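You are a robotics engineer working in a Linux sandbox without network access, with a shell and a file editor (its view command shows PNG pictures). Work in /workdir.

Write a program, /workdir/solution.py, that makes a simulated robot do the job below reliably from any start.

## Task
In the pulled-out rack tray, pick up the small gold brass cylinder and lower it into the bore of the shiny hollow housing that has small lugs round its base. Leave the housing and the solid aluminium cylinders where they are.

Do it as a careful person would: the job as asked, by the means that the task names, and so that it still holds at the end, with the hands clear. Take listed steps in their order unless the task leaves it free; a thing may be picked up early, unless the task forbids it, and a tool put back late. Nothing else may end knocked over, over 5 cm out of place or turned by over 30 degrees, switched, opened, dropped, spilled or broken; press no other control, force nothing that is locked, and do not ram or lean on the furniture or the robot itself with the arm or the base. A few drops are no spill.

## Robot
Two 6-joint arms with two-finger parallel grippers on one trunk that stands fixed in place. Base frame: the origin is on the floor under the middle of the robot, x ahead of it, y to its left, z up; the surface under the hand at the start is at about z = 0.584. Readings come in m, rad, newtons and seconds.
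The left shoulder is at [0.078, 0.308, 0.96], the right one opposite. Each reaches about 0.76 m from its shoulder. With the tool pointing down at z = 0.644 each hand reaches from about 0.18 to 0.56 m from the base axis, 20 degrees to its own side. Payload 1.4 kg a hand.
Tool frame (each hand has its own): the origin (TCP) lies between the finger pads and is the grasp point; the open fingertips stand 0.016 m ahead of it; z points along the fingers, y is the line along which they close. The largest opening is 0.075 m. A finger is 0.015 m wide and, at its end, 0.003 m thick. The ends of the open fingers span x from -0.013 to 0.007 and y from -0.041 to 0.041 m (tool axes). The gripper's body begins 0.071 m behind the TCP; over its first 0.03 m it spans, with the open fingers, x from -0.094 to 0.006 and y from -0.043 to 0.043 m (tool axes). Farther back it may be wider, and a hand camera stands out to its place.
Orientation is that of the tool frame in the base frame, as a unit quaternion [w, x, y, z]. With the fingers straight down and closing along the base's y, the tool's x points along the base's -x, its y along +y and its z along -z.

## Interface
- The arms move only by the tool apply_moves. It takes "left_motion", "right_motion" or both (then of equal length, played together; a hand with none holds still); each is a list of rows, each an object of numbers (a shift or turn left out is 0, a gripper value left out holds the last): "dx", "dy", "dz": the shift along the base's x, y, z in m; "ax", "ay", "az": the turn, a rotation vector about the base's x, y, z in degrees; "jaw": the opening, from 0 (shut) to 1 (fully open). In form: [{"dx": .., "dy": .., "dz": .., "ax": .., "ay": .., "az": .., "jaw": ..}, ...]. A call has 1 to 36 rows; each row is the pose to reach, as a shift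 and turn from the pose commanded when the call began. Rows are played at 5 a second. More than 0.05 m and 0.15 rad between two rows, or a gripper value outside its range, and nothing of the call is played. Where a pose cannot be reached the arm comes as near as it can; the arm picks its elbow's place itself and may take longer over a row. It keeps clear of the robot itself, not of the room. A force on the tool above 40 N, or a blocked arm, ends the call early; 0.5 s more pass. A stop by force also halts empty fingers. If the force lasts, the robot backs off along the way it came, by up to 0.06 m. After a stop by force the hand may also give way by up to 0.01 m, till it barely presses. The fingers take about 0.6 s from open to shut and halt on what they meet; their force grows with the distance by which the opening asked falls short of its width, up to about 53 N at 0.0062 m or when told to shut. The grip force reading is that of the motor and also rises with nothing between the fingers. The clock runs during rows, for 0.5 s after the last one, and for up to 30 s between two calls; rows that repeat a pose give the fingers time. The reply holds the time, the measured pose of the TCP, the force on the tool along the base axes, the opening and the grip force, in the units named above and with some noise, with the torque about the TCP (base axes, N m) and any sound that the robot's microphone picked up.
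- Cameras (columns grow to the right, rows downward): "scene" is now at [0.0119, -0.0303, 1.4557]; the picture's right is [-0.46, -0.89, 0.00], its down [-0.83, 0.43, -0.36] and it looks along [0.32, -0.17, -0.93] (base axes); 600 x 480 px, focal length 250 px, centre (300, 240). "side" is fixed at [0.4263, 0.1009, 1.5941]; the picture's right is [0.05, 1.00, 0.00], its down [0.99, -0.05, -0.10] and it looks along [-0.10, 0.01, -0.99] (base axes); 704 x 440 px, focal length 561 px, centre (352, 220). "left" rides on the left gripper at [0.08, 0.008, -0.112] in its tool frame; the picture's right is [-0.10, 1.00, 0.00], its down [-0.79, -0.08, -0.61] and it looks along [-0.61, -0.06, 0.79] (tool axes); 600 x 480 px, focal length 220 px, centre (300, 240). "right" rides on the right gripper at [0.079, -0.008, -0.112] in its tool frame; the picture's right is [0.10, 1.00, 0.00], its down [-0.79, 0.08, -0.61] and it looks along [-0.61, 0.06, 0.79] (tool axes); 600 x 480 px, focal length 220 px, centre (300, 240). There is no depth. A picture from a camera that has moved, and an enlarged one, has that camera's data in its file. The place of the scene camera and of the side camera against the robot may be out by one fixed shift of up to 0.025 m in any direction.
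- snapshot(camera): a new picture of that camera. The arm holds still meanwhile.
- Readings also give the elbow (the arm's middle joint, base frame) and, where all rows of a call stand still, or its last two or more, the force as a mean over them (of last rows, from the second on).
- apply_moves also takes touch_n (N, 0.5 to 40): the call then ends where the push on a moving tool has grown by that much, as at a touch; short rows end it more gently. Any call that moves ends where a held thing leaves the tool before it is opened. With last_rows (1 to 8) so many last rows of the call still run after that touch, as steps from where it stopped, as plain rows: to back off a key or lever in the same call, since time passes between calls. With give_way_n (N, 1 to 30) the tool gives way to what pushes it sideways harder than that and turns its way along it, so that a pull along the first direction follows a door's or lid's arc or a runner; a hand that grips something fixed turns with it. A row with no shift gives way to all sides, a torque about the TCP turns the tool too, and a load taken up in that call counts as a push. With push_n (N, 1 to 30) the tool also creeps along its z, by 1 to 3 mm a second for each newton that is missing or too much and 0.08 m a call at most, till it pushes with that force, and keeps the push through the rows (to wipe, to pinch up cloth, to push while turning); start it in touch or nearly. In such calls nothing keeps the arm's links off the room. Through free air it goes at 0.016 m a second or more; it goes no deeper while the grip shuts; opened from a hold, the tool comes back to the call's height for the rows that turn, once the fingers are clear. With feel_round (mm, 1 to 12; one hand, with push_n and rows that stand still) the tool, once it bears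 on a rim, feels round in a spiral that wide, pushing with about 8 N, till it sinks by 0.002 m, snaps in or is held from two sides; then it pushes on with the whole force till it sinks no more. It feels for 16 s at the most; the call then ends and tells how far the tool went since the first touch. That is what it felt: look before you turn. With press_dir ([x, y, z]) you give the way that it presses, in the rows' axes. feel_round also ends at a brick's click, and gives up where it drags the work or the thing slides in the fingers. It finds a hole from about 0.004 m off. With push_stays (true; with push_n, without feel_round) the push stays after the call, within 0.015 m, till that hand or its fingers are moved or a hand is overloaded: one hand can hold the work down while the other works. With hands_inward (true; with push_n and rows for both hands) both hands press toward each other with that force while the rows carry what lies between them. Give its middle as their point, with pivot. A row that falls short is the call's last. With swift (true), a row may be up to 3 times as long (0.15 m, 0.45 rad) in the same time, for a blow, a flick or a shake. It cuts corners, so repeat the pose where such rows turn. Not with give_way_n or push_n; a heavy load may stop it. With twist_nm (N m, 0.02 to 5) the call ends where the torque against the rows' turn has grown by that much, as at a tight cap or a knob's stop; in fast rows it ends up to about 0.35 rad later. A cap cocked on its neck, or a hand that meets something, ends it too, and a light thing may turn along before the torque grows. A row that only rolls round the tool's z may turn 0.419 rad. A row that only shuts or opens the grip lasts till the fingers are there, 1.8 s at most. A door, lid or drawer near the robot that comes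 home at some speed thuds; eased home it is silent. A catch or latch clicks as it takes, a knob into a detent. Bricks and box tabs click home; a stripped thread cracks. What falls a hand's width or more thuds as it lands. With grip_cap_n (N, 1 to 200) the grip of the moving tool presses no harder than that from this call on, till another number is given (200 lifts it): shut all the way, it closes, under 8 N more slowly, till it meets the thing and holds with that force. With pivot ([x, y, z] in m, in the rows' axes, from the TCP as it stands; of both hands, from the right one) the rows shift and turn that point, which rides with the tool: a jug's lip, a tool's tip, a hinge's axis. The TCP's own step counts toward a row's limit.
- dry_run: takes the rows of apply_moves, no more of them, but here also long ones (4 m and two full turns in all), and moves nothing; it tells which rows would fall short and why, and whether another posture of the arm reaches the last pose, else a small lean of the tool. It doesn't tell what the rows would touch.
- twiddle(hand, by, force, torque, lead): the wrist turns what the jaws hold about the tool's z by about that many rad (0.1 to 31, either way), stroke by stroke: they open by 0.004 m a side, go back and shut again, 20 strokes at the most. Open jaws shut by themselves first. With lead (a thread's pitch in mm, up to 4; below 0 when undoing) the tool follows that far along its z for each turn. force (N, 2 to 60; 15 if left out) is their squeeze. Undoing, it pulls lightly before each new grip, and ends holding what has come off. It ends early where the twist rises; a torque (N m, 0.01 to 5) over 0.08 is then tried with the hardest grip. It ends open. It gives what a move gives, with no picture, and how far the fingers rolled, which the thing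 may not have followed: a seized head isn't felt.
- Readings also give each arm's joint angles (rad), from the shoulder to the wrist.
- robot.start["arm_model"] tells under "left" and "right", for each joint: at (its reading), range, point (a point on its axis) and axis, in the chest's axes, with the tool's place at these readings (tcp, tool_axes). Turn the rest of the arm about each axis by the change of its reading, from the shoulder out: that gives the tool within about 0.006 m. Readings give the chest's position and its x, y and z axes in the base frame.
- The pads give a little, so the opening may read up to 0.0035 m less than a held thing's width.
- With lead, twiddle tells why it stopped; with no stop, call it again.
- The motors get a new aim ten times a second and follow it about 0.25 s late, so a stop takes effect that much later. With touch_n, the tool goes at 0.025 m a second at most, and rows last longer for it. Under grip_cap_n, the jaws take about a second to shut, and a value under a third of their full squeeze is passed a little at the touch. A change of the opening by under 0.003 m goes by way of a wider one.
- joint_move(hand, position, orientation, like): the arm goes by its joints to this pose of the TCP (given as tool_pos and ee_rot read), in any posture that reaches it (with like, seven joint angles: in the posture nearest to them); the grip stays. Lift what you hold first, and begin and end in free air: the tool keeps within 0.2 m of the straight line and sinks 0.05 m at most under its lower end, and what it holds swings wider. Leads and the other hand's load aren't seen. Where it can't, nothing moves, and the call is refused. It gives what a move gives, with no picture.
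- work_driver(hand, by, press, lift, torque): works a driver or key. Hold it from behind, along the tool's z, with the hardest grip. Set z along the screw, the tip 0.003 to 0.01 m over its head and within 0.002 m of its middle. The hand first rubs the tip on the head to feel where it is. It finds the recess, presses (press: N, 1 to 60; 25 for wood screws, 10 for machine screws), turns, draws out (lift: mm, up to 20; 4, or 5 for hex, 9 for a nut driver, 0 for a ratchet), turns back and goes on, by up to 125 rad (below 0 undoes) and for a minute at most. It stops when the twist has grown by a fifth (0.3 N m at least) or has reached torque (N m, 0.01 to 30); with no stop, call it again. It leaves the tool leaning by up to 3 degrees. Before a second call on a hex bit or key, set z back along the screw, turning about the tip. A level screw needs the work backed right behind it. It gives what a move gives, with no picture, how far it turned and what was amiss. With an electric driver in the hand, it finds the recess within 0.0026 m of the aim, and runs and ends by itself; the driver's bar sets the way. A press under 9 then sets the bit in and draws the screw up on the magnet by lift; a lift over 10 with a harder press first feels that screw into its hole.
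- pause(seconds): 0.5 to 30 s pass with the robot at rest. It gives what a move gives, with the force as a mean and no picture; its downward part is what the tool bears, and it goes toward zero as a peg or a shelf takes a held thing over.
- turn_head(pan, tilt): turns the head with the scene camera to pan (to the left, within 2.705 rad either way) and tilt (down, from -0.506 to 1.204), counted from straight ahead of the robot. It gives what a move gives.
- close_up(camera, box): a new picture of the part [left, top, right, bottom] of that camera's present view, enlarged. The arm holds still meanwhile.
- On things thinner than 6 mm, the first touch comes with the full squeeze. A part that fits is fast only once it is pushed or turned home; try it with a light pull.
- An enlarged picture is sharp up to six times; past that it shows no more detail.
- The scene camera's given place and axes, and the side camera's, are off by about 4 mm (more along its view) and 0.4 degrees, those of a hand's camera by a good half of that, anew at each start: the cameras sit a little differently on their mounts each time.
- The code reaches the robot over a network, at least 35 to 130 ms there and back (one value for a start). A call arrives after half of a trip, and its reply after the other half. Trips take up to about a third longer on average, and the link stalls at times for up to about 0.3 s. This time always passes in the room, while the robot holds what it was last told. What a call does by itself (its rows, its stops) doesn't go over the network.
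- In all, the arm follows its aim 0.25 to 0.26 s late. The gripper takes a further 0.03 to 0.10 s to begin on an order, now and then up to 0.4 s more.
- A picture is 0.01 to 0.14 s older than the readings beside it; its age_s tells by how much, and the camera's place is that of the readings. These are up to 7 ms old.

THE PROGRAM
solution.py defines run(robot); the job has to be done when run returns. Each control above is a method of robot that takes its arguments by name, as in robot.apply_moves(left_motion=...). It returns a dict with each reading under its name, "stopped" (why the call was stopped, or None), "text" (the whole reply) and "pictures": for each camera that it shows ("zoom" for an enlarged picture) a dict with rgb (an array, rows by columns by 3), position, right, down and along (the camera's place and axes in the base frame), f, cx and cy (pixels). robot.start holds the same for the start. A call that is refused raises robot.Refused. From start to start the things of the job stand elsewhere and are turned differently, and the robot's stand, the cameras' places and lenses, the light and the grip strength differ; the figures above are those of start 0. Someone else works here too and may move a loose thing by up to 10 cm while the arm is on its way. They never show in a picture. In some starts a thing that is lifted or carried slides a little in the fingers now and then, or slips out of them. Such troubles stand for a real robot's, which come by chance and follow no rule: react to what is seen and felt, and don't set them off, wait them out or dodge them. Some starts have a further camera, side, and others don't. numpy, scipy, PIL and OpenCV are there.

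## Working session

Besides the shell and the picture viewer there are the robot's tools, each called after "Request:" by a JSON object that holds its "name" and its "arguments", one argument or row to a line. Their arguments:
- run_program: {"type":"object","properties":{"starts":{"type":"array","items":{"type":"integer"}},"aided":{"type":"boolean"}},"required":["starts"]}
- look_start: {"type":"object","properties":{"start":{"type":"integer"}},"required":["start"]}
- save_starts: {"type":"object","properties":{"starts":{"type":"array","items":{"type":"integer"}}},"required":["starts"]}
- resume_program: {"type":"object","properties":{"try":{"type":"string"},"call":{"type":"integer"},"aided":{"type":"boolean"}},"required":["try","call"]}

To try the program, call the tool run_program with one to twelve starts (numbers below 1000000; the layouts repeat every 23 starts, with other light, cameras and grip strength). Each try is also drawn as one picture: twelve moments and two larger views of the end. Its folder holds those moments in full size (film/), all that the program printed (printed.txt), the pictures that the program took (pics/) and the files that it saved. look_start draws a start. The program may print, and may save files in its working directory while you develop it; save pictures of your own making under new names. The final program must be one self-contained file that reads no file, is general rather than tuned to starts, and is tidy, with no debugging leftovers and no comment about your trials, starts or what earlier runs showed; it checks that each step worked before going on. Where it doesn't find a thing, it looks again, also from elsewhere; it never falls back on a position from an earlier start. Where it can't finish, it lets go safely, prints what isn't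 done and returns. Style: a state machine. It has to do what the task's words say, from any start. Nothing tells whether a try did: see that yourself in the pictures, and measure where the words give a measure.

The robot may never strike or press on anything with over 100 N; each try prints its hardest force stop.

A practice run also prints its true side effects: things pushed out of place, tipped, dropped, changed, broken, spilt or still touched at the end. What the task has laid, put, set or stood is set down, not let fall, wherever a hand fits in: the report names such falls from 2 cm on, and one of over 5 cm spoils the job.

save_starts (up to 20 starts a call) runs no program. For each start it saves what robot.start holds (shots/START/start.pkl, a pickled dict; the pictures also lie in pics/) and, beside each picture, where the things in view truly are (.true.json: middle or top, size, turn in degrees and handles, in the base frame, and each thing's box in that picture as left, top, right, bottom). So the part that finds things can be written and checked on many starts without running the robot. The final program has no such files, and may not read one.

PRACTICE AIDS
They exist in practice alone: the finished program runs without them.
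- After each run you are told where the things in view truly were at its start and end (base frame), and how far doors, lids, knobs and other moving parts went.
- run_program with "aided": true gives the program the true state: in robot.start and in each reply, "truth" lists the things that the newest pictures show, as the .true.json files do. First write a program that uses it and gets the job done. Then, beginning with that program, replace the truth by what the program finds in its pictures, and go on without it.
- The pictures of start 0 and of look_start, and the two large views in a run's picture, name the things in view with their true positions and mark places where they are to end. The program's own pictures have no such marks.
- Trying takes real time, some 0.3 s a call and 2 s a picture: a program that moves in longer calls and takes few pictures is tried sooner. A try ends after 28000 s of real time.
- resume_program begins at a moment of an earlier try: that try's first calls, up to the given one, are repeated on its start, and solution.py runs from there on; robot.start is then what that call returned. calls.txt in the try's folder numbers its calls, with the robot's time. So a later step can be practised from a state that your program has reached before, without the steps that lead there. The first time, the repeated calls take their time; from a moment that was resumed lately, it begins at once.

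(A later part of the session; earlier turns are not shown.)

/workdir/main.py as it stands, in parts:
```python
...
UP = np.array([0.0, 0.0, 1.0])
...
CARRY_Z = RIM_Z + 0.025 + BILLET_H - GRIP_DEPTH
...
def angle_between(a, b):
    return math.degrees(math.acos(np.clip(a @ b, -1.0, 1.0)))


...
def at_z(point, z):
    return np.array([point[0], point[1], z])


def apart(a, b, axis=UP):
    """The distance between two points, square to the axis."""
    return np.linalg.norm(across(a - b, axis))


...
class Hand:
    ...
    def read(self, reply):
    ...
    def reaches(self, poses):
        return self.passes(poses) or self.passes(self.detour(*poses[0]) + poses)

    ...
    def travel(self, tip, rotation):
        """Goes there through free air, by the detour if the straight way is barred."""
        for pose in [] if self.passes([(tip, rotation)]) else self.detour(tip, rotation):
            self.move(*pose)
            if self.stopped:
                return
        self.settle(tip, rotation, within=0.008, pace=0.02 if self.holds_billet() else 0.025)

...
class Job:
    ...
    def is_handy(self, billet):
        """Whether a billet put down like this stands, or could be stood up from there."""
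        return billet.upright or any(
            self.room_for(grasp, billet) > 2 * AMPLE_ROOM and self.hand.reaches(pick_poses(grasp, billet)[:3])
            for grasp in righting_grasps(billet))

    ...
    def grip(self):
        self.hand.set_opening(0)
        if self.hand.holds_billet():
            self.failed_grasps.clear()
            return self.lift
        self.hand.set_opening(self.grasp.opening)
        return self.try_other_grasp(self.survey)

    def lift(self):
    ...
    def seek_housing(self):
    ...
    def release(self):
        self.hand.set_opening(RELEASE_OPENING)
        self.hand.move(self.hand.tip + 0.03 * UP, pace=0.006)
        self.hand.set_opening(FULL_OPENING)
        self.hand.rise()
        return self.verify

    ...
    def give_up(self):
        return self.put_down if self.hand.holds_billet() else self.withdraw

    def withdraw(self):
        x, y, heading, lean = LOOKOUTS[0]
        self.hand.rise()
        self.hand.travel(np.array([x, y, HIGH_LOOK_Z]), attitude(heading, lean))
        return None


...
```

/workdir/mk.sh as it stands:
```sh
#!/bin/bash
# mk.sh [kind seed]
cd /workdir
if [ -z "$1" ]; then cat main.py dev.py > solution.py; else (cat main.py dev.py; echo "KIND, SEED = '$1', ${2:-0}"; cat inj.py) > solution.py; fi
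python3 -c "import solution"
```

```bash
cd /workdir; sed -n 520,1100p main.py
```

```text
# ---------------------------------------------------------------- the arms

def against_sag(tip, rotation):
    """The pose to command so that the hand is at this one once it bears the billet."""
    out = across(tip - SHOULDER)
    reach = np.linalg.norm(out)
    raised = turn_about(np.cross(unit(out), UP), 8 * reach) @ rotation
    return tip + 0.045 * out + 0.125 * reach ** 2 * UP, raised


class Hand:
    """One arm. A pose is the place of the fingertips' middle with the tool's rotation."""

    def __init__(self, robot, side):
        self.robot, self.side = robot, side
        self.squeezing = False
        self.read(robot.start)

    def read(self, reply):
        w, x, y, z = reply[f"{self.side}_ee_rot"]
        self.rotation = Rotation.from_quat([x, y, z, w]).as_matrix()
        self.position = np.asarray(reply[f"{self.side}_tool_pos"], float)
        self.tip = self.position + self.rotation @ TIP
        self.opening = reply[f"{self.side}_grip_width"]
        self.stopped = reply["stopped"]
        self.pressing = reply[f"{self.side}_force"][2] > BLOCKED_FORCE

    def holds_billet(self):
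        return self.squeezing and any(-0.005 < self.opening - width < 0.003 for width in (2 * BILLET_R, BILLET_H))

    def step_to(self, tip, rotation):
        """The shift and turn to command so that the readings come to this pose."""
        poses = [(self.tip, self.rotation), (tip, rotation)]
        (tip0, rotation0), (tip1, rotation1) = (against_sag(*pose) if self.holds_billet() else pose for pose in poses)
        turn = Rotation.from_matrix(rotation1 @ rotation0.T).as_rotvec(degrees=True)
        return np.concatenate([tip1 - tip0 - (rotation1 - rotation0) @ TIP, turn])

    def rows(self, steps, **jaw):
        rows = [dict(zip(("dx", "dy", "dz", "ax", "ay", "az"), map(float, step)), **jaw) for step in steps]
        return {f"{self.side}_motion": rows}

    def passes(self, poses):
        """Whether the arm can go straight from one of these poses to the next."""
        reply = self.robot.dry_run(**self.rows([self.step_to(*pose) for pose in poses]))
        return "fall short" not in reply["text"]

    def detour(self, tip, rotation):
        """Poses on a way there on which the hand turns only well clear of the robot's chest."""
        first, last = (np.maximum(point, [CLEAR_OF_CHEST_X, -np.inf, -np.inf]) for point in (self.tip, tip))
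        middle, lean = (first + last) / 2, (lean_of(self.rotation) + lean_of(rotation)) / 2
        return [(first, self.rotation), (middle, attitude(bearing(middle - SHOULDER), lean)), (last, rotation)]

    def reaches(self, poses):
        return self.passes(poses) or self.passes(self.detour(*poses[0]) + poses)

    def move(self, tip, rotation=None, pace=0.025, **options):
        """Goes straight there, by about pace a row, easing in and out."""
        step = self.step_to(tip, self.rotation if rotation is None else rotation)
        length, angle = np.linalg.norm(step[:3]), np.linalg.norm(step[3:])
        count = int(np.clip(math.ceil(max(length / pace, angle / 5)), 1, 35))
        shares = np.linspace(0, 1, count + 1)[1:]
        if "touch_n" not in options:
            shares = np.append(shares - 0.06 * np.sin(2 * math.pi * shares), 1.0)
        self.read(self.robot.apply_moves(**self.rows(np.outer(shares, step)), **options))

    def settle(self, tip, rotation, within=0.003, **options):
        """Goes there, and corrects what the soft joints leave over."""
        self.move(tip, rotation, **options)
        if not (self.stopped or self.pressing) and within < np.linalg.norm(tip - self.tip) < 0.03:
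            self.move(tip, rotation, **options)

    def travel(self, tip, rotation):
        """Goes there through free air, by the detour if the straight way is barred."""
        for pose in [] if self.passes([(tip, rotation)]) else self.detour(tip, rotation):
            self.move(*pose)
            if self.stopped:
                return
        self.settle(tip, rotation, within=0.008, pace=0.02 if self.holds_billet() else 0.025)

    def rise(self, z=CARRY_Z):
        if self.tip[2] < z - 0.005:
            self.move(at_z(self.tip, z), pace=0.015)

    def lower_by_feel(self, z):
        self.move(at_z(self.tip, z), pace=0.004, touch_n=TOUCH_FORCE)

    def set_opening(self, opening):
        self.squeezing = opening == 0
        self.read(self.robot.apply_moves(**self.rows(np.zeros((4, 6)), jaw=opening / FULL_OPENING)))


def hand_points(tip, rotation, opening):
    """Points on the fingers as they are open and as they shut, on the gripper's body and on the camera."""
    fingers = [(x, side * y, TIP[2] - back)
               for back in (0, 0.015, 0.03, 0.045, 0.06) for x in (0.006, -0.002, -0.01 - back) for side in (-1, 1)
               for y in (BILLET_R, opening / 2 + 0.003 + 0.24 * back)]
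    return tip + (np.array(fingers + HAND_CORNERS) - TIP) @ rotation.T


@dataclass(frozen=True)
class Grasp:
    """A way to take the billet: across its round side, or by its two ends."""
    heading: float
    lean: float
    by_ends: bool = False

    @property
    def opening(self):
        return FULL_OPENING if self.by_ends else SIDE_OPENING

    def resembles(self, other):
        return math.cos(math.radians(self.heading - other.heading)) > 0.8 and abs(self.lean - other.lean) < 13

    def pose(self, billet):
        """The hand's pose on this billet, with the fingers square to what they press."""
        rotation = attitude(self.heading, self.lean)
        closing = rotation[:, 1]
        square = unit((closing @ billet.axis) * billet.axis if self.by_ends else across(closing, billet.axis))
        if billet.upright:
            tip = billet.along(BILLET_H / 2 - GRIP_DEPTH)
        else:
            ahead = turn_about(UP, self.heading)[:, 0] @ billet.axis
            toward_top = 0 if self.by_ends else math.copysign(0.008, ahead if billet.tilt > 70 else 1)
            tip = billet.along(toward_top) - 0.009 * across(UP, billet.axis)
        return tip, turn_onto(closing, square) @ rotation


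def righting_grasps(billet):
    """The grasps with which the hand can stand a fallen billet up."""
    return [Grasp(bearing(billet.axis) + turn, lean) for lean in (LEAN_RANGE[0], -24) for turn in (0, 180)]


def shifting_grasps(billet):
    """The grasps that only serve to move a fallen billet to a better place."""
    turns = (0, 180, 90, -90) if billet.tilt > 75 else (0, 180)
    return [Grasp(bearing(billet.axis) + turn, lean, by_ends=abs(turn) == 90)
            for lean in (0, -14, 12, 24, -24, -33, 36) for turn in turns]


def pick_poses(grasp, billet, margin=REACH_MARGINS[0]):
    """Over the billet, at it with reach to spare either way, and lifted."""
    tip, rotation = grasp.pose(billet)
    spare = margin * unit(across(tip - SHOULDER))
    over = at_z(tip, max(tip[2] + 0.04, CARRY_Z - 0.01))
    return [(over, rotation), (tip - spare, rotation), (tip + spare, rotation),
            against_sag(at_z(tip, max(tip[2], CARRY_Z)) + spare, rotation)]


# ---------------------------------------------------------------- the job

class Job:
    """A state machine: each state checks its own result and returns the next state."""

    MOST_VISITS = 14

    def __init__(self, robot):
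        self.robot = robot
        self.eyes = Eyes(robot)
        self.hand = Hand(robot, "right")
        self.floor = Floor()
        self.billet = self.housing = self.held = None
        self.grasp = None
        self.failed_grasps = []
        self.done, self.trouble = False, ""

    def run(self):
        state, visits = self.make_room, Counter()
        while state:
            visits[state] += 1
            try:
                if visits[state] > self.MOST_VISITS:
                    state = self.fail(f"the step '{state.__name__}' failed again and again")
                state = state()
            except self.robot.Refused as refusal:
                state = None if self.trouble else self.fail(f"the robot refused a call ({refusal})")
        print("Done: the brass cylinder stands in the housing's bore." if self.done else
              f"Not done: the brass cylinder was not seen seated in the housing's bore, because {self.trouble}.")

    def fail(self, trouble):
        self.trouble = trouble
        return self.give_up

    def try_other_grasp(self, state):
        self.failed_grasps.append((self.grasp, self.billet.point))
        return state

    # -- seeing

    def levelled(self, point, up):
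        """A point seen by the hand's camera, rid of the tilt in the hand's readings."""
        return self.hand.tip + turn_onto(up, UP) @ (point - self.hand.tip)

    def views(self, height):
        """Ever new views of the tray, the hand's from about that height."""
        if self.hand.tip[2] > height - 0.05:
            yield self.eyes.look()
        for k, (x, y, heading, lean) in enumerate(LOOKOUTS):
            self.hand.rise()
            self.hand.travel(np.array([x, y, height]), attitude(heading, lean))
            yield self.eyes.look()
            if k:
                yield self.eyes.look("scene")

    def held_billet(self):
        """Where the billet should be, if it sits in the fingers as last seen."""
        return Sighting(self.hand.position + self.hand.rotation @ self.held.point, self.hand.rotation @ self.held.axis)

    def note_held(self, billet):
        self.held = Sighting((billet.point - self.hand.position) @ self.hand.rotation, billet.axis @ self.hand.rotation)

    def see_held(self, view, housing=None):
        billet = self.eyes.follow_billet(view, self.held_billet(), housing)
        if billet:
            self.note_held(billet)
        return self.held_billet()

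    def see_housing_below(self, view, may_be_hidden=False):
        """The housing near its last place, or None. Under the billet it may be hidden, but not gone."""
        rim = self.hand.tip + turn_onto(UP, self.housing.axis) @ (self.housing.point - self.hand.tip)
        housing = self.eyes.find_housing(view, rim, self.housing.axis, 0.14, 3)
        if housing:
            self.housing = Sighting(self.levelled(housing.point, housing.axis), housing.axis)
        elif may_be_hidden and apart(self.held_billet().point, rim, self.housing.axis) < BILLET_R:
            return Sighting(rim, self.housing.axis)
        return housing

    # -- planning

    def room(self, points, with_floor):
        """How near these points come to the housing and, if asked, to all else on the mat."""
        height = points[:, 2] - MAT_Z
        housing_radius = np.interp(height, [0.014, 0.041], [HOUSING_R, RIM_OUTER + 0.003])
        beside = np.linalg.norm((points - self.housing.point)[:, :2], axis=1) - housing_radius
        if with_floor:
            beside = np.minimum(beside, self.floor.room(points))
        return float(np.min(np.maximum(beside, height - HOUSING_H)))

    def room_at(self, tip, rotation, opening, with_floor):
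        """The room for the open hand in this pose, and for the wrist in front of the rack."""
        wrist = tip + rotation @ (WRIST - TIP)
        return min(self.room(hand_points(tip, rotation, opening), with_floor), wrist[1] - CLEAR_OF_RACK_Y)

    def room_for(self, grasp, billet):
        """The room for the hand at the billet, and for the camera's sight of a standing one."""
        tip, rotation = grasp.pose(billet)
        room = self.room_at(tip, rotation, grasp.opening, with_floor=not billet.upright)
        if billet.upright and not in_bore(billet.point, self.housing):
            sight = np.linspace(billet.point, tip + rotation @ (CAMERA - TIP), 15)
            room = min(room, self.room(sight, with_floor=False))
        return room

    def heading_over_housing(self, lean, margin):
        """A heading with which the hand can work at the housing with that much reach to spare."""
        rim = self.housing.point
        out = across(rim - SHOULDER)
        for heading in (bearing(out), bearing(out) + 20, 50, 60, 70, 80, -60):
            rotation = attitude(heading, lean + 200 * margin)
            poses = [against_sag(at_z(rim + margin * unit(out), CARRY_Z), attitude(heading, lean))]
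            poses += [(at_z(rim - [margin, 0, 0], z), rotation) for z in (CARRY_Z + margin, SEATED_Z - 0.01)]
            if self.hand.reaches(poses[self.hand.holds_billet():]):
                return heading
        return None

    def standing_grasps(self):
        """First those whose lean also serves at the housing; the others need a stop on the way."""
        out, offered = bearing(self.billet.point - SHOULDER), set()
        for margin, lean in chain(product(REACH_MARGINS, GOOD_LEANS), product(REACH_MARGINS, AWKWARD_LEANS),
                                  product([None], GOOD_LEANS + AWKWARD_LEANS)):
            if lean not in offered and (margin is None or self.heading_over_housing(lean, margin) is not None):
                offered.add(lean)
                yield from (Grasp(out + turn, lean) for turn in (0, 20, -20, 45, -45, 70, -70, 100, -100))


    def choose_grasp(self):
        """The first untried grasp with room and reach to spare, else the roomiest in reach, else None."""
        billet = self.billet
        tried = [grasp for grasp, place in self.failed_grasps if apart(place, billet.point) < 0.04]
        tight = []
        for grasp in self.standing_grasps() if billet.upright else righting_grasps(billet) + shifting_grasps(billet):
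            room = self.room_for(grasp, billet)
            if room < -0.025 or any(map(grasp.resembles, tried)):
                continue
            if room > AMPLE_ROOM and self.hand.reaches(pick_poses(grasp, billet)):
                return grasp
            tight.append((min(room, AMPLE_ROOM) // 0.003, grasp))
        tight.sort(key=lambda entry: -entry[0])
        return next((grasp for _, grasp in tight if self.hand.reaches(pick_poses(grasp, billet, 0.002))), None)

    def is_handy(self, billet):
        """Whether a billet put down like this stands, or could be stood up from there."""
        return billet.upright or any(
            self.room_for(grasp, billet) > 2 * AMPLE_ROOM and self.hand.reaches(pick_poses(grasp, billet)[:3])
            for grasp in righting_grasps(billet))

    def resting_lean(self):
        """The lean that has the held billet on its end if the hand can go so far, else on its side."""
        axis = self.held.axis * -math.copysign(1, self.held.axis[2])
        on_end = math.degrees(math.atan2(-axis[0], -axis[2]))
        lean = float(np.clip(on_end, *LEAN_RANGE))
        if angle_between(attitude(0, lean) @ axis, UP) < SELF_RIGHTING_TILT:
            return lean
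        return 0 if abs(axis[1]) > 0.7 else on_end - math.copysign(90, on_end)

    def resting_poses(self):
        """Poses of the hand and of the billet put down: the roomy ones first, then the easy ones."""
        lean, held = self.resting_lean(), billet_points(self.held) - TIP
        ticks = np.linspace(-0.12, 0.12, 9)
        ranked = []
        for dx, dy, turn in product(ticks[2:], ticks, (0, 30, -30, 60, -60)):
            spot = EASY_REACH + [dx, dy, 0]
            rotation = attitude(bearing(spot - SHOULDER) + turn, lean)
            points = held @ rotation.T
            tip = spot - at_z(points.mean(axis=0), points[:, 2].min())
            room = min(self.room_at(tip, rotation, self.grasp.opening, with_floor=True),
                       self.room(spot[None], with_floor=True) - 0.05, 0.025)
            axis = rotation @ self.held.axis
            billet = Sighting(tip + points.mean(axis=0), axis * math.copysign(1, axis[2]))
            ranked.append((math.hypot(dx, dy) + 0.001 * abs(turn) - 10 * room, (tip, rotation, billet)))
        return [entry for _, entry in sorted(ranked, key=lambda entry: entry[0])]

    def line_up(self, billet, housing, height):
        """The hand's pose that has the billet on the bore's axis, its foot that high over the rim."""
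        turn = turn_onto(billet.axis, housing.axis) if angle_between(billet.axis, housing.axis) > 1.5 else np.eye(3)
        tip = housing.along(height) + turn @ (self.hand.tip - billet.along(-BILLET_H / 2))
        return self.levelled(tip, housing.axis), turn @ self.hand.rotation

    # -- states

    def make_room(self):
        """Takes the left hand away from the tray and turns the head toward it."""
        left = Hand(self.robot, "left")
        if left.tip[1] < LEFT_PARKING[1] - 0.05:
            left.settle(LEFT_PARKING, attitude(0, 0), within=0.02, pace=0.03)
            if left.tip[1] < LEFT_PARKING[1] - 0.1:
                return self.fail("the left arm could not be moved aside")
        self.robot.turn_head(pan=math.radians(bearing(SEARCH_MIDDLE)), tilt=1.2)
        return self.survey

    def survey(self):
        """Finds both things afresh."""
        self.hand.rise()
        self.hand.set_opening(FULL_OPENING)
        self.floor = Floor()
        billet = housing = None
        for view in self.views(HIGH_LOOK_Z):
            if view.camera == "right":
                self.floor.add(view)
            in_view = self.eyes.find_housing(view)
            housing, billet = housing or in_view, billet or self.eyes.find_billet(view, in_view)
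            if billet and housing:
                billet.axis = turn_onto(housing.axis, UP) @ billet.axis
                billet.point[2] += (RIM_Z - housing.point[2] if in_bore(billet.point, housing) else
                                    MAT_Z - billet_points(billet)[:, 2].min())
                self.billet, self.housing = billet, Sighting(at_z(housing.point, RIM_Z), UP)
                return self.inspect if self.heading_over_housing(GOOD_LEANS[0], 0.03) is None else self.plan
        return self.fail("the housing was not found" if billet else "it was not found")

    def inspect(self):
        """Looks closely at a housing that seems to stand at the edge of the arm's reach."""
        from_afar = self.housing.point
        beside = from_afar + 0.07 * unit(across(EASY_REACH - from_afar))
        self.hand.travel(at_z(beside, CARRY_Z + 0.02), attitude(bearing(beside - SHOULDER), 0))
        self.see_housing_below(self.eyes.look())
        error = across(self.housing.point - from_afar)
        if np.linalg.norm(error) < 0.045:
            self.billet.point += error
            self.floor.cells += error
        return self.plan

    def plan(self):
        """Chooses a grasp that is in reach and has room, and brings the hand over the billet."""
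        self.hand.rise()
        self.grasp = self.choose_grasp()
        if self.grasp is None:
            return self.fail("the hand cannot get at it where it is")
        self.hand.set_opening(self.grasp.opening)
        self.hand.travel(*pick_poses(self.grasp, self.billet)[0])
        return self.approach

    def approach(self):
        """Brings the open fingers down round the billet, looking before each step."""
        planned = self.billet
        for attempt in range(8):
            view = self.eyes.look()
            housing = self.see_housing_below(view) if apart(self.billet.point, self.housing.point) < 0.12 else None
            billet = self.eyes.find_billet(view, housing)
            if billet is None or billet.upright != planned.upright:
                return self.try_other_grasp(self.survey)
            up = housing.axis if housing else billet.axis if billet.upright else UP
            self.billet = Sighting(self.levelled(billet.point, up), turn_onto(up, UP) @ billet.axis)
            if apart(self.billet.point, planned.point) > 0.03 or abs(self.billet.axis @ planned.axis) < 0.9:
                return self.plan
            tip, rotation = self.grasp.pose(billet)
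            if in_bore(billet.point, housing):
                over_rim = (hand_points(tip, rotation, self.grasp.opening) - housing.point) @ up
                tip = tip - min(over_rim.min(), 0) * up
            over = billet_points(billet)[:, 2].max() - tip[2] + 0.014
            tip = self.levelled(tip, up)
            ahead, aside, height = (self.hand.tip - tip) @ turn_about(UP, self.grasp.heading)
            askew = angle_between(rotation[:, 1], self.hand.rotation[:, 1])
            slack = 0.0006 * attempt
            if abs(ahead) < 0.002 + slack and abs(aside) < 0.006 and -0.004 < height < 0.0005 + slack and askew < 6:
                self.note_held(billet)
                return self.grip
            if self.hand.stopped or self.hand.pressing:
                break
            if height > over + 0.012 or abs(ahead) > 0.01 or abs(aside) > 0.007 or askew > 8:
                self.hand.rise(tip[2] + over)
                self.hand.settle(tip + over * UP, rotation, pace=0.012)
            else:
                self.hand.settle(tip, rotation, within=0.002, pace=0.005, touch_n=BLOCKED_FORCE + 4)
        return self.try_other_grasp(self.plan)

    def grip(self):
        self.hand.set_opening(0)
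        if self.hand.holds_billet():
            self.failed_grasps.clear()
            return self.lift
        self.hand.set_opening(self.grasp.opening)
        return self.try_other_grasp(self.survey)

    def lift(self):
        top, rotation = at_z(self.hand.tip, max(CARRY_Z, self.hand.tip[2] + 0.02)), self.hand.rotation
        self.hand.move(*against_sag(self.hand.tip + 0.01 * UP, rotation), pace=0.008)
        if self.hand.holds_billet():
            self.hand.settle(top, rotation, within=0.006, pace=0.015)
        if not self.hand.holds_billet():
            return self.survey
        self.see_held(self.eyes.look())
        return self.carry if self.billet.upright else self.put_down

    def carry(self):
        """Takes the billet over the housing, or puts it down for a new grasp if this one won't do."""
        self.hand.rise()
        billet = self.held_billet()
        depth = (billet.along(BILLET_H / 2) - self.hand.tip) @ billet.axis
        if depth < 0.006 or abs(self.resting_lean() - self.grasp.lean) > ASKEW_TILT:
            return self.put_down
        for margin in (*REACH_MARGINS, -0.008):
            heading = self.heading_over_housing(self.grasp.lean, margin)
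            if heading is not None:
                height = CARRY_Z + max(GRIP_DEPTH - depth, 0)
                self.hand.travel(at_z(self.housing.point, height), attitude(heading, self.grasp.lean))
                return self.align if self.hand.holds_billet() else self.survey
        return self.put_down

    def put_down(self):
        """Sets the billet on bare mat and lets go of it."""
        self.hand.rise()
        for tip, rotation, billet in self.resting_poses():
            if self.is_handy(billet) and self.hand.reaches([(at_z(tip, CARRY_Z), rotation), (tip - 0.02 * UP, rotation)]):
                self.hand.travel(at_z(tip, CARRY_Z), rotation)
                break
        else:
            tip, rotation = at_z(self.hand.tip, SEATED_Z), self.hand.rotation
        if self.hand.holds_billet():
            self.hand.settle(tip + 0.02 * UP, rotation, within=0.006, pace=0.012)
        before = np.inf
        while self.hand.holds_billet() and self.hand.tip[2] < before - 0.002:
            before = self.hand.tip[2]
            self.hand.lower_by_feel(min(before, tip[2]) - 0.015)
        self.hand.set_opening(self.grasp.opening)
        return self.withdraw if self.trouble else self.survey

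    def align(self):
        """Brings the billet's foot just over the middle of the bore, its axis along the bore's."""
        aimed, housing = self.housing.point, None
        for attempt in range(7):
            view = self.eyes.look()
            housing = self.see_housing_below(view, may_be_hidden=housing is not None)
            if housing is None:
                if attempt:
                    return self.seek_housing
                self.hand.move(self.hand.tip + 0.06 * unit(across(EASY_REACH - self.hand.tip)), pace=0.015)
                continue
            billet = self.see_held(view)
            if apart(self.housing.point, aimed) > 0.035:
                return self.carry
            foot, slack = billet.along(-BILLET_H / 2), 1 + 0.25 * attempt
            if (apart(foot, housing.point, housing.axis) < 0.002 * slack and (foot - housing.point) @ housing.axis < 0.018
                    and angle_between(billet.axis, housing.axis) < 2.5 * slack):
                return self.insert
            self.hand.settle(*self.line_up(billet, housing, 0.012), within=0.0015, pace=0.008)
            if not self.hand.holds_billet():
                return self.survey
        return self.carry

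    def seek_housing(self):
        for view in chain([self.eyes.look("scene")], self.views(LOW_LOOK_Z)):
            if not self.hand.holds_billet():
                return self.survey
            housing = self.eyes.find_housing(view)
            if housing:
                self.housing = Sighting(at_z(housing.point, RIM_Z), UP)
                return self.carry
        return self.fail("the housing was not found again")

    def insert(self):
        """Lowers the billet by feel, and believes a touch only if the picture shows it seated."""
        self.hand.lower_by_feel(self.hand.tip[2] - 0.026)
        for attempt in range(7):
            if not self.hand.holds_billet():
                return self.survey
            touched, view = self.hand.stopped, self.eyes.look()
            housing = self.see_housing_below(view, may_be_hidden=True)
            if housing is None:
                break
            billet = self.see_held(view, housing)
            foot = billet.along(-BILLET_H / 2)
            sideways, depth = apart(foot, housing.point, housing.axis), (housing.point - foot) @ housing.axis
            if touched and depth > SEAT_DEPTH - 0.005:
                return self.release
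            if sideways > 0.009:
                break
            if sideways > 0.002 + 0.001 * attempt:
                self.hand.move(*self.line_up(billet, housing, (0.005 if touched else -0.002) - depth), pace=0.004)
            else:
                self.hand.lower_by_feel(self.hand.tip[2] - (SEAT_DEPTH - depth) - 0.02)
        self.hand.rise()
        return self.align if self.hand.holds_billet() else self.survey

    def release(self):
        self.hand.set_opening(RELEASE_OPENING)
        self.hand.move(self.hand.tip + 0.03 * UP, pace=0.006)
        self.hand.set_opening(FULL_OPENING)
        self.hand.rise()
        return self.verify

    def verify(self):
        """Looks from above whether the billet stands on its seat."""
        for view in chain([self.eyes.look()], self.views(LOW_LOOK_Z)):
            housing = self.see_housing_below(view) if view.camera == "right" else None
            billet = housing and self.eyes.follow_billet(view, seated_in(housing), housing)
            if billet:
                self.done = abs((billet.point - seated_in(housing).point) @ housing.axis) < 0.005
                break
        return self.withdraw if self.done else self.survey

    def give_up(self):
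        return self.put_down if self.hand.holds_billet() else self.withdraw

    def withdraw(self):
        x, y, heading, lean = LOOKOUTS[0]
        self.hand.rise()
        self.hand.travel(np.array([x, y, HIGH_LOOK_Z]), attitude(heading, lean))
        return None


def run(robot):
    Job(robot).run()
```

```bash
cd /workdir; awk 'length>120 {print FILENAME": "FNR": "length}' main.py; python3 -m pyflakes main.py 2>&1 | head; python3 - <<'E'
import ast,re,collections
src=open('main.py').read()
t=ast.parse(src)
names=collections.Counter(re.findall(r'[A-Za-z_][A-Za-z_0-9]*',src))
for n in ast.walk(t):
    if isinstance(n,(ast.FunctionDef,ast.ClassDef)) and names[n.name]<2: print('unused def',n.name)
    if isinstance(n,ast.Name) and isinstance(n.ctx,ast.Store) and names[n.id]<2: print('unused name',n.id,n.lineno)
    if isinstance(n,ast.Attribute) and isinstance(n.ctx,ast.Store) and names[n.attr]<2: print('unused attr',n.attr,n.lineno)
    if isinstance(n,(ast.Import,ast.ImportFrom)):
        for a in n.names:
            if names[a.asname or a.name]<2: print('unused import',a.name)
E
cat dev.py; cat inj.py; grep -n '#' main.py
```

```text
main.py: 972: 122
main.py: 1001: 122
python3.13: No module named pyflakes


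# ---- development log
def _f(v, k=1e3): return np.round(np.asarray(v) * k, 1).tolist()
def _s(s): return None if s is None else f"p{_f(s.point)} ax{_f(s.axis, 57.3)} sup {s.support:.2f}"
def _wrap(cls, name):
    f = getattr(cls, name)
    def g(self, view, *a, **k):
        r = f(self, view, *a, **k); print(f"    {name} {view.camera} {_s(r)}"); return r
    setattr(cls, name, g)
for _n in ("find_billet", "find_housing", "follow_billet"): _wrap(Eyes, _n)
_STATES = []
def _state(name):
    f = getattr(Job, name)
    def g(self):
        _STATES.append(name); print(name, '(call %d)' % self.robot.n, self.grasp if name == 'approach' else ''); return f(self)
    g.__name__ = name
    setattr(Job, name, g)
for _n in "make_room survey inspect plan approach grip lift carry put_down align seek_housing insert release verify give_up withdraw".split(): _state(_n)
class _Robot:
    def __init__(s, r): s.r = r; s.start = r.start; s.Refused = r.Refused; s.n = 0; s.notes = []
    def __getattr__(s, name):
        def g(**k):
            s.n += 1
            r = getattr(s.r, name)(**k)
            if name == 'apply_moves' and 'right_motion' in k:
                row = k['right_motion'][-1]
                extra = ' | '.join(r['text'].split('head pan')[1].split('\n')[1:])
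                extra = ' | '.join(e for e in extra.split(' | ') if 'stops so far' not in e)
                if extra.strip() and 'as much as was asked' not in extra: s.notes.append(f"#{s.n} " + extra[:110])
                print(f"  #{s.n} t{r['t']} d{_f([row[x] for x in ('dx','dy','dz')])} a{_f([row[x] for x in ('ax','ay','az')],1)} {'T' if 'touch_n' in k else ''} -> {_f(r['right_tool_pos'])} w{r['right_grip_width']} F{r['right_force']} {extra[:100]}")
            if name == 'snapshot' and 'truth' in r:
                print('    truth', [(t['centre'], t.get('tilt'), t.get('yaw')) for t in r['truth'] if 'brass' in t['name'] or 'housing' in t['name']])
            return r
        return g
_see = Job.see_held
def _see_held(self, view, housing=None):
    b = _see(self, view, housing)
    print('    foot-rim', _f(self.levelled(b.along(-BILLET_H / 2), self.housing.axis) - self.housing.point), 'angle %.1f' % angle_between(b.axis, self.housing.axis), 'held', _f(self.held.point), _f(self.held.axis, 1e2))
    return b
Job.see_held = _see_held
def run(robot):
    import sys, io, contextlib, traceback
    r = _Robot(robot); log = io.StringIO()
    try:
        with contextlib.redirect_stdout(log): Job(r).run()
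    except Exception:
        log.write(traceback.format_exc()); print(traceback.format_exc()[-700:])
    open('log.txt', 'w').write(log.getvalue())
    print(' '.join(_STATES)); print('\n'.join(r.notes)[:700]); print(log.getvalue().strip().split('\n')[-1])

# ---- development fault injection (drops the billet once)
_lift = Job.lift
def _inject(self):
    nxt = _lift(self)
    if getattr(self, 'injected', False) or not self.hand.holds_billet(): return nxt
    self.injected = True
    rng = np.random.default_rng(int(abs(self.robot.start['right_tool_pos'][0]) * 1e4) + SEED)
    a = rng.uniform(0, 360); way = turn_about(UP, a)[:, 0]
    if KIND == 'rim':
        spot = self.housing.point + (rng.uniform(0.012, 0.045) if SEED < 10 else rng.uniform(0.033, 0.055)) * way
        spot[0] = max(spot[0], 0.235)
        h = self.heading_over_housing(self.grasp.lean, 0.0) or 40
        self.hand.travel(at_z(spot, CARRY_Z), attitude(h, self.grasp.lean))
    elif KIND == 'carry':
        h = self.heading_over_housing(self.grasp.lean, 0.0) or 40
        step = self.hand.step_to(at_z(self.housing.point, CARRY_Z), attitude(h, self.grasp.lean))
        n = int(np.clip(math.ceil(max(np.linalg.norm(step[:3]) / 0.02, np.linalg.norm(step[3:]) / 5)), 1, 35))
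        sh = np.linspace(0, 1, n + 1)[1:]; sh = sh - 0.06 * np.sin(2 * math.pi * sh)
        rows = self.hand.rows(np.outer(sh, step)); k = int(n * rng.uniform(0.3, 0.75))
        for r in rows['right_motion'][k:]: r['jaw'] = 0.7
        self.hand.read(self.robot.apply_moves(**rows)); spot = np.array([k, n, 0]) / 1e3
    else:
        for _ in range(200):
            spot = np.array([rng.uniform(0.27, 0.52), rng.uniform(-0.36, -0.03), 0.66])
            if 0.11 < apart(spot, self.housing.point) < 0.25 and self.floor.room(spot[None])[0] > 0.04: break
        h = bearing(spot - SHOULDER)
        rot = turn_about(way, 38) @ attitude(h, self.grasp.lean)
        for _ in range(12):
            if self.hand.reaches([(at_z(spot, CARRY_Z), rot), (spot, rot)]) and rot[2, 2] < -0.65: break
            way = turn_about(UP, 30) @ way; rot = turn_about(way, 38) @ attitude(h, self.grasp.lean)
        self.hand.travel(at_z(spot, CARRY_Z), rot); self.hand.move(at_z(spot, 0.645), rot)
    print('INJECT', _f(spot)); _STATES.append('DROP')
    self.hand.set_opening(FULL_OPENING)
    return self.survey
_inject.__name__ = 'lift'
Job.lift = _inject
21:# The work (m).
26:# The housing's round edges as (radius, height over the rim), from the rim down.
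35:# The robot (m, degrees); TIP, CAMERA, WRIST and HAND_CORNERS are in the tool frame.
47:# Places to look from, as x, y, heading and lean.
51:# The way the job is done (m, N, degrees); heights are those of the fingertips.
60:# Leans for the hand; with the awkward ones the billet hides much of the housing or is held askew.
64:# ---------------------------------------------------------------- geometry
141:# ---------------------------------------------------------------- pictures
238:# ---------------------------------------------------------------- the billet in a picture
324:# ---------------------------------------------------------------- the housing in a picture
410:        # Five ways to move: across and along the sight line, and two tilts.
435:# ---------------------------------------------------------------- looking
522:# ---------------------------------------------------------------- the arms
670:# ---------------------------------------------------------------- the job
708:    # -- seeing
748:    # -- planning
848:    # -- states
```

```bash
cd /workdir; cp main.py main_v2.py; python3 - <<'E'
s=open('main.py').read()
def rep(a,b):
    global s
    assert s.count(a)==1,(s.count(a),a)
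    s=s.replace(a,b)
rep('''            if self.is_handy(billet) and self.hand.reaches([(at_z(tip, CARRY_Z), rotation), (tip - 0.02 * UP, rotation)]):
                self.hand.travel(at_z(tip, CARRY_Z), rotation)
''','''            over, under = (at_z(tip, CARRY_Z), rotation), (tip - 0.02 * UP, rotation)
            if self.is_handy(billet) and self.hand.reaches([over, under]):
                self.hand.travel(*over)
''')
rep('''            if (apart(foot, housing.point, housing.axis) < 0.002 * slack and (foot - housing.point) @ housing.axis < 0.018
                    and angle_between(billet.axis, housing.axis) < 2.5 * slack):
''','''            sideways, height = apart(foot, housing.point, housing.axis), (foot - housing.point) @ housing.axis
            if sideways < 0.002 * slack and height < 0.018 and angle_between(billet.axis, housing.axis) < 2.5 * slack:
''')
rep('''-100))


    def choose_grasp''','''-100))

    def choose_grasp''')
rep('''    def grip(self):
''','''    def grip(self):
        """Shuts the fingers; their opening tells whether they have the billet."""
''')
rep('''    def lift(self):
''','''    def lift(self):
        """Raises the billet clear of the other things and looks how it sits in the fingers."""
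''')
rep('''    def seek_housing(self):
''','''    def seek_housing(self):
        """Looks round for a housing that is no longer where it was."""
''')
rep('''    def release(self):
''','''    def release(self):
        """Lets go, and opens fully only once the fingers are over the rim."""
''')
rep('''    def give_up(self):
''','''    def give_up(self):
        """Leaves the job unfinished, with nothing in the hand."""
''')
rep('''    def withdraw(self):
''','''    def withdraw(self):
        """Takes the hand up and away from the work."""
''')
open('main.py','w').write(s)
E
awk 'length>120 {print FILENAME": "FNR": "length}' main.py; ./mk.sh; echo ok
```

```text
ok
```

Request:
{"name": "run_program", "arguments": {
  "starts": [57,69,70,71,72,73,74,75,76,77,78,79],
  "aided": true
}}

```text
start 57: the program ran to its end; ended at 82 s after 91 calls; force stops 0; side effects: none; picture: runs/024_start57/film.png
truly, at the start (base frame, m): 40 x 55 mm brass billet middle [0.52, -0.184, 0.611], turned 153.0 degrees; machined housing middle [0.411, -0.256, 0.612], turned 75.0 degrees; 89 x 160 mm aluminium billet middle [0.504, -0.64, 0.841], turned -160.0 degrees; plywood offcut middle [0.409, -0.668, 0.977], turned -180.0 degrees
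truly, at the end (base frame, m): 40 x 55 mm brass billet middle [0.41, -0.258, 0.623], turned 145.0 degrees; machined housing middle [0.411, -0.256, 0.612], turned 75.0 degrees; 120 x 57 mm aluminium disc middle [0.7, -0.194, 0.612], turned -175.0 degrees
truly, parts that move: upper middle rack drawer slides from 0 (shut) to 527 (open) mm: 527 at the start, 526.9 to 527 on the way, 526.9 at the end
make_room survey plan approach plan approach grip lift survey plan approach grip lift carry align insert release verify withdraw
#36 stopped in row 7 (right hand): the held thing left the tool; the commanded pose is now the measured one
Done: the brass cylinder stands in the housing's bore.

start 69: the program ran to its end; ended at 55 s after 84 calls; force stops 0; side effects: none; picture: runs/024_start69/film.png
truly, at the start (base frame, m): 40 x 55 mm brass billet middle [0.553, -0.042, 0.611], turned 65.0 degrees; machined housing middle [0.376, -0.139, 0.612], turned 155.0 degrees; 89 x 160 mm aluminium billet middle [0.504, -0.59, 0.841], turned -160.0 degrees; plywood offcut middle [0.409, -0.618, 0.977], turned 180.0 degrees; upper middle rack drawer middle [0.7, -0.256, 0.576], slid to 0.527 (shut 0.0, open 0.527)
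truly, at the end (base frame, m): 40 x 55 mm brass billet middle [0.363, -0.147, 0.623], turned 70.0 degrees; machined housing middle [0.367, -0.144, 0.612], turned 155.0 degrees; plywood offcut middle [0.409, -0.618, 0.977], turned 180.0 degrees; 89 x 160 mm aluminium billet middle [0.504, -0.59, 0.841], turned -160.0 degrees
truly, parts that move: upper middle rack drawer slides from 0 (shut) to 527 (open) mm: 527 at the start, 527 to 527 on the way, 527 at the end
make_room survey plan approach grip lift carry align insert release verify withdraw

Done: the brass cylinder stands in the housing's bore.

start 70: the program ran to its end; ended at 65 s after 160 calls; force stops 0; side effects: none; picture: runs/024_start70/film.png
truly, at the start (base frame, m): 40 x 55 mm brass billet middle [0.427, -0.151, 0.611], turned -98.0 degrees; machined housing middle [0.232, -0.109, 0.612], turned 75.0 degrees; plywood offcut middle [0.409, -0.618, 0.977], turned 180.0 degrees; 89 x 160 mm aluminium billet middle [0.504, -0.59, 0.841], turned -160.0 degrees
truly, at the end (base frame, m): 40 x 55 mm brass billet middle [0.233, -0.109, 0.624], turned -54.0 degrees; machined housing middle [0.232, -0.109, 0.612], turned 74.0 degrees; 120 x 57 mm aluminium disc middle [0.643, -0.054, 0.612], turned -175.0 degrees; plywood offcut middle [0.409, -0.618, 0.977], turned 180.0 degrees; 89 x 160 mm aluminium billet middle [0.504, -0.59, 0.841], turned -160.0 degrees
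truly, parts that move: upper middle rack drawer slides from 0 (shut) to 527 (open) mm: 527 at the start, 527 to 527 on the way, 527 at the end
make_room survey inspect plan approach grip lift carry align insert release verify withdraw

Done: the brass cylinder stands in the housing's bore.

start 71: the program ran to its end; ended at 60 s after 69 calls; force stops 0; side effects: none; picture: runs/024_start71/film.png
truly, at the start (base frame, m): 40 x 55 mm brass billet middle [0.435, -0.014, 0.611], turned 61.0 degrees; machined housing middle [0.311, -0.079, 0.612], turned -40.0 degrees; 120 x 57 mm aluminium disc middle [0.585, -0.054, 0.612], turned -175.0 degrees; plywood offcut middle [0.409, -0.618, 0.977], turned 180.0 degrees; 89 x 160 mm aluminium billet middle [0.504, -0.59, 0.841], turned -160.0 degrees
truly, at the end (base frame, m): 40 x 55 mm brass billet middle [0.311, -0.08, 0.624], turned 73.0 degrees; machined housing middle [0.311, -0.079, 0.612], turned -40.0 degrees; 120 x 57 mm aluminium disc middle [0.585, -0.054, 0.612], turned -175.0 degrees; plywood offcut middle [0.409, -0.618, 0.977], turned 180.0 degrees; 89 x 160 mm aluminium billet middle [0.504, -0.59, 0.841], turned -160.0 degrees; 114 x 57 mm aluminium disc middle [0.685, -0.323, 0.612], turned -23.0 degrees
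truly, parts that move: upper middle rack drawer slides from 0 (shut) to 527 (open) mm: 527 at the start, 527 to 527 on the way, 527 at the end
make_room survey plan approach plan approach grip lift carry align insert release verify withdraw

Done: the brass cylinder stands in the housing's bore.

start 72: the program ran to its end; ended at 60 s after 72 calls; force stops 0; side effects: none; picture: runs/024_start72/film.png
truly, at the start (base frame, m): 40 x 55 mm brass billet middle [0.479, -0.009, 0.611], turned 152.0 degrees; machined housing middle [0.287, -0.122, 0.612], turned 42.0 degrees; plywood offcut middle [0.459, -0.618, 0.977], turned 180.0 degrees; 89 x 160 mm aluminium billet middle [0.554, -0.59, 0.841], turned -160.0 degrees; 114 x 57 mm aluminium disc middle [0.697, -0.323, 0.612], turned -23.0 degrees; 120 x 57 mm aluminium disc middle [0.597, -0.054, 0.612], turned -175.0 degrees
truly, at the end (base frame, m): 40 x 55 mm brass billet middle [0.286, -0.122, 0.624], turned 155.0 degrees; machined housing middle [0.286, -0.122, 0.612], turned 43.0 degrees; 120 x 57 mm aluminium disc middle [0.597, -0.054, 0.612], turned -175.0 degrees; plywood offcut middle [0.459, -0.618, 0.977], turned 180.0 degrees
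truly, parts that move: upper middle rack drawer slides from 0 (shut) to 527 (open) mm: 527 at the start, 527 to 527 on the way, 527 at the end
make_room survey plan approach plan approach grip lift carry align insert release verify withdraw

Done: the brass cylinder stands in the housing's bore.

start 73: the program ran to its end; ended at 51 s after 58 calls; force stops 0; side effects: none; picture: runs/024_start73/film.png
truly, at the start (base frame, m): 40 x 55 mm brass billet middle [0.586, -0.281, 0.611], turned 78.0 degrees; machined housing middle [0.339, -0.178, 0.612], turned 150.0 degrees; plywood offcut middle [0.409, -0.618, 0.977], turned -180.0 degrees; 89 x 160 mm aluminium billet middle [0.504, -0.59, 0.841], turned -160.0 degrees
truly, at the end (base frame, m): 40 x 55 mm brass billet middle [0.341, -0.177, 0.624], turned 96.0 degrees; machined housing middle [0.339, -0.178, 0.612], turned 150.0 degrees; plywood offcut middle [0.409, -0.618, 0.977], turned -180.0 degrees; 120 x 57 mm aluminium disc middle [0.7, -0.128, 0.612], turned -175.0 degrees; 89 x 160 mm aluminium billet middle [0.504, -0.59, 0.841], turned -160.0 degrees
truly, parts that move: upper middle rack drawer slides from 0 (shut) to 527 (open) mm: 527 at the start, 527 to 527 on the way, 527 at the end; upper middle drawer runner slides from 0 (shut) to 266 (open) mm: 263.5 at the start, 263.5 to 263.5 on the way, 263.5 at the end
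make_room survey plan approach grip lift carry align insert release verify withdraw

Done: the brass cylinder stands in the housing's bore.

start 74: the program ran to its end; ended at 60 s after 83 calls; force stops 0; side effects: none; picture: runs/024_start74/film.png
truly, at the start (base frame, m): 40 x 55 mm brass billet middle [0.445, -0.122, 0.611], turned -131.0 degrees; machined housing middle [0.293, -0.189, 0.612], turned -167.0 degrees; plywood offcut middle [0.409, -0.618, 0.977], turned 180.0 degrees; 89 x 160 mm aluminium billet middle [0.504, -0.59, 0.841], turned -160.0 degrees
truly, at the end (base frame, m): 40 x 55 mm brass billet middle [0.293, -0.19, 0.624], turned -106.0 degrees; machined housing middle [0.293, -0.189, 0.612], turned -167.0 degrees; plywood offcut middle [0.409, -0.618, 0.977], turned 180.0 degrees; 120 x 57 mm aluminium disc middle [0.7, -0.102, 0.612], turned -175.0 degrees; 89 x 160 mm aluminium billet middle [0.504, -0.59, 0.841], turned -160.0 degrees
truly, parts that move: upper middle rack drawer slides from 0 (shut) to 527 (open) mm: 527 at the start, 527 to 527 on the way, 527 at the end
make_room survey plan approach plan approach grip lift carry align insert release verify withdraw

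Done: the brass cylinder stands in the housing's bore.

start 75: the program ran to its end; ended at 57 s after 81 calls; force stops 0; side effects: none; picture: runs/024_start75/film.png
truly, at the start (base frame, m): 40 x 55 mm brass billet middle [0.553, -0.051, 0.611], turned 87.0 degrees; machined housing middle [0.435, -0.083, 0.612], turned -44.0 degrees; 89 x 160 mm aluminium billet middle [0.504, -0.59, 0.841], turned -160.0 degrees; plywood offcut middle [0.409, -0.618, 0.977], turned 180.0 degrees; 120 x 57 mm aluminium disc middle [0.7, -0.145, 0.612], turned -175.0 degrees; upper middle rack drawer middle [0.7, -0.256, 0.576], slid to 0.527 (shut 0.0, open 0.527)
truly, at the end (base frame, m): 40 x 55 mm brass billet middle [0.437, -0.08, 0.623], turned 90.0 degrees; machined housing middle [0.435, -0.083, 0.612], turned -44.0 degrees; 120 x 57 mm aluminium disc middle [0.7, -0.145, 0.612], turned -175.0 degrees; plywood offcut middle [0.409, -0.618, 0.977], turned 180.0 degrees
truly, parts that move: upper middle rack drawer slides from 0 (shut) to 527 (open) mm: 527 at the start, 527 to 527 on the way, 527 at the end
make_room survey plan approach grip lift carry align insert release verify withdraw

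Done: the brass cylinder stands in the housing's bore.

start 76: the program ran to its end; ended at 58 s after 89 calls; force stops 0; side effects: none; picture: runs/024_start76/film.png
truly, at the start (base frame, m): 40 x 55 mm brass billet middle [0.575, -0.122, 0.611], turned 90.0 degrees; machined housing middle [0.421, -0.078, 0.612], turned -163.0 degrees; 89 x 160 mm aluminium billet middle [0.554, -0.59, 0.841], turned -160.0 degrees; plywood offcut middle [0.459, -0.618, 0.977], turned 180.0 degrees; upper middle rack drawer middle [0.75, -0.256, 0.576], slid to 0.527 (shut 0.0, open 0.527)
truly, at the end (base frame, m): 40 x 55 mm brass billet middle [0.426, -0.074, 0.623], turned 110.0 degrees; machined housing middle [0.422, -0.077, 0.612], turned -164.0 degrees; plywood offcut middle [0.459, -0.618, 0.977], turned 180.0 degrees
truly, parts that move: upper middle rack drawer slides from 0 (shut) to 527 (open) mm: 527 at the start, 527 to 527 on the way, 527 at the end; upper middle drawer runner slides from 0 (shut) to 266 (open) mm: 263.5 at the start, 263.5 to 263.5 on the way, 263.5 at the end
make_room survey plan approach plan approach grip lift carry align insert release verify withdraw

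Done: the brass cylinder stands in the housing's bore.

start 77: the program ran to its end; ended at 65 s after 78 calls; force stops 0; side effects: none; picture: runs/024_start77/film.png
truly, at the start (base frame, m): 40 x 55 mm brass billet middle [0.509, -0.248, 0.611], turned -151.0 degrees; machined housing middle [0.317, -0.096, 0.612], turned 18.0 degrees; plywood offcut middle [0.409, -0.618, 0.977], turned -180.0 degrees; 89 x 160 mm aluminium billet middle [0.504, -0.59, 0.841], turned -160.0 degrees
truly, at the end (base frame, m): 40 x 55 mm brass billet middle [0.315, -0.098, 0.623], turned -116.0 degrees; machined housing middle [0.317, -0.096, 0.612], turned 18.0 degrees; 120 x 57 mm aluminium disc middle [0.7, -0.187, 0.612], turned -175.0 degrees; plywood offcut middle [0.409, -0.618, 0.977], turned -180.0 degrees
truly, parts that move: upper middle rack drawer slides from 0 (shut) to 527 (open) mm: 527 at the start, 527 to 527 on the way, 527 at the end; upper middle drawer runner slides from 0 (shut) to 266 (open) mm: 263.5 at the start, 263.5 to 263.5 on the way, 263.5 at the end
make_room survey plan approach plan approach grip lift carry align insert release verify withdraw

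Done: the brass cylinder stands in the housing's bore.

start 78: the program ran to its end; ended at 55 s after 63 calls; force stops 0; side effects: none; picture: runs/024_start78/film.png
truly, at the start (base frame, m): 40 x 55 mm brass billet middle [0.537, -0.092, 0.611], turned -63.0 degrees; machined housing middle [0.417, -0.107, 0.612], turned 9.0 degrees; plywood offcut middle [0.409, -0.618, 0.977], turned 180.0 degrees; 89 x 160 mm aluminium billet middle [0.504, -0.59, 0.841], turned -160.0 degrees
truly, at the end (base frame, m): 40 x 55 mm brass billet middle [0.417, -0.107, 0.624], turned -57.0 degrees; machined housing middle [0.417, -0.107, 0.612], turned 10.0 degrees; plywood offcut middle [0.409, -0.618, 0.977], turned 180.0 degrees; 89 x 160 mm aluminium billet middle [0.504, -0.59, 0.841], turned -160.0 degrees
truly, parts that move: upper middle rack drawer slides from 0 (shut) to 527 (open) mm: 527 at the start, 527 to 527 on the way, 527 at the end
make_room survey plan approach grip lift carry align insert release verify withdraw

Done: the brass cylinder stands in the housing's bore.

start 79: the program ran to its end; ended at 73 s after 90 calls; force stops 0; side effects: none; picture: runs/024_start79/film.png
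truly, at the start (base frame, m): 40 x 55 mm brass billet middle [0.478, -0.181, 0.611], turned -57.0 degrees; machined housing middle [0.292, -0.079, 0.612], turned 75.0 degrees; plywood offcut middle [0.459, -0.618, 0.977], turned -180.0 degrees; 89 x 160 mm aluminium billet middle [0.554, -0.59, 0.841], turned -160.0 degrees
truly, at the end (base frame, m): 40 x 55 mm brass billet middle [0.291, -0.08, 0.624], turned -32.0 degrees; machined housing middle [0.292, -0.079, 0.612], turned 75.0 degrees; 120 x 57 mm aluminium disc middle [0.67, -0.054, 0.612], turned -175.0 degrees; plywood offcut middle [0.459, -0.618, 0.977], turned -180.0 degrees
truly, parts that move: upper middle rack drawer slides from 0 (shut) to 527 (open) mm: 527 at the start, 527 to 527 on the way, 527 at the end
make_room survey plan approach grip lift carry survey plan approach grip lift carry align insert release verify withdraw
#31 stopped in row 9 (right hand): the held thing left the tool; the commanded pose is now the measured one
Done: the brass cylinder stands in the housing's bore.
```

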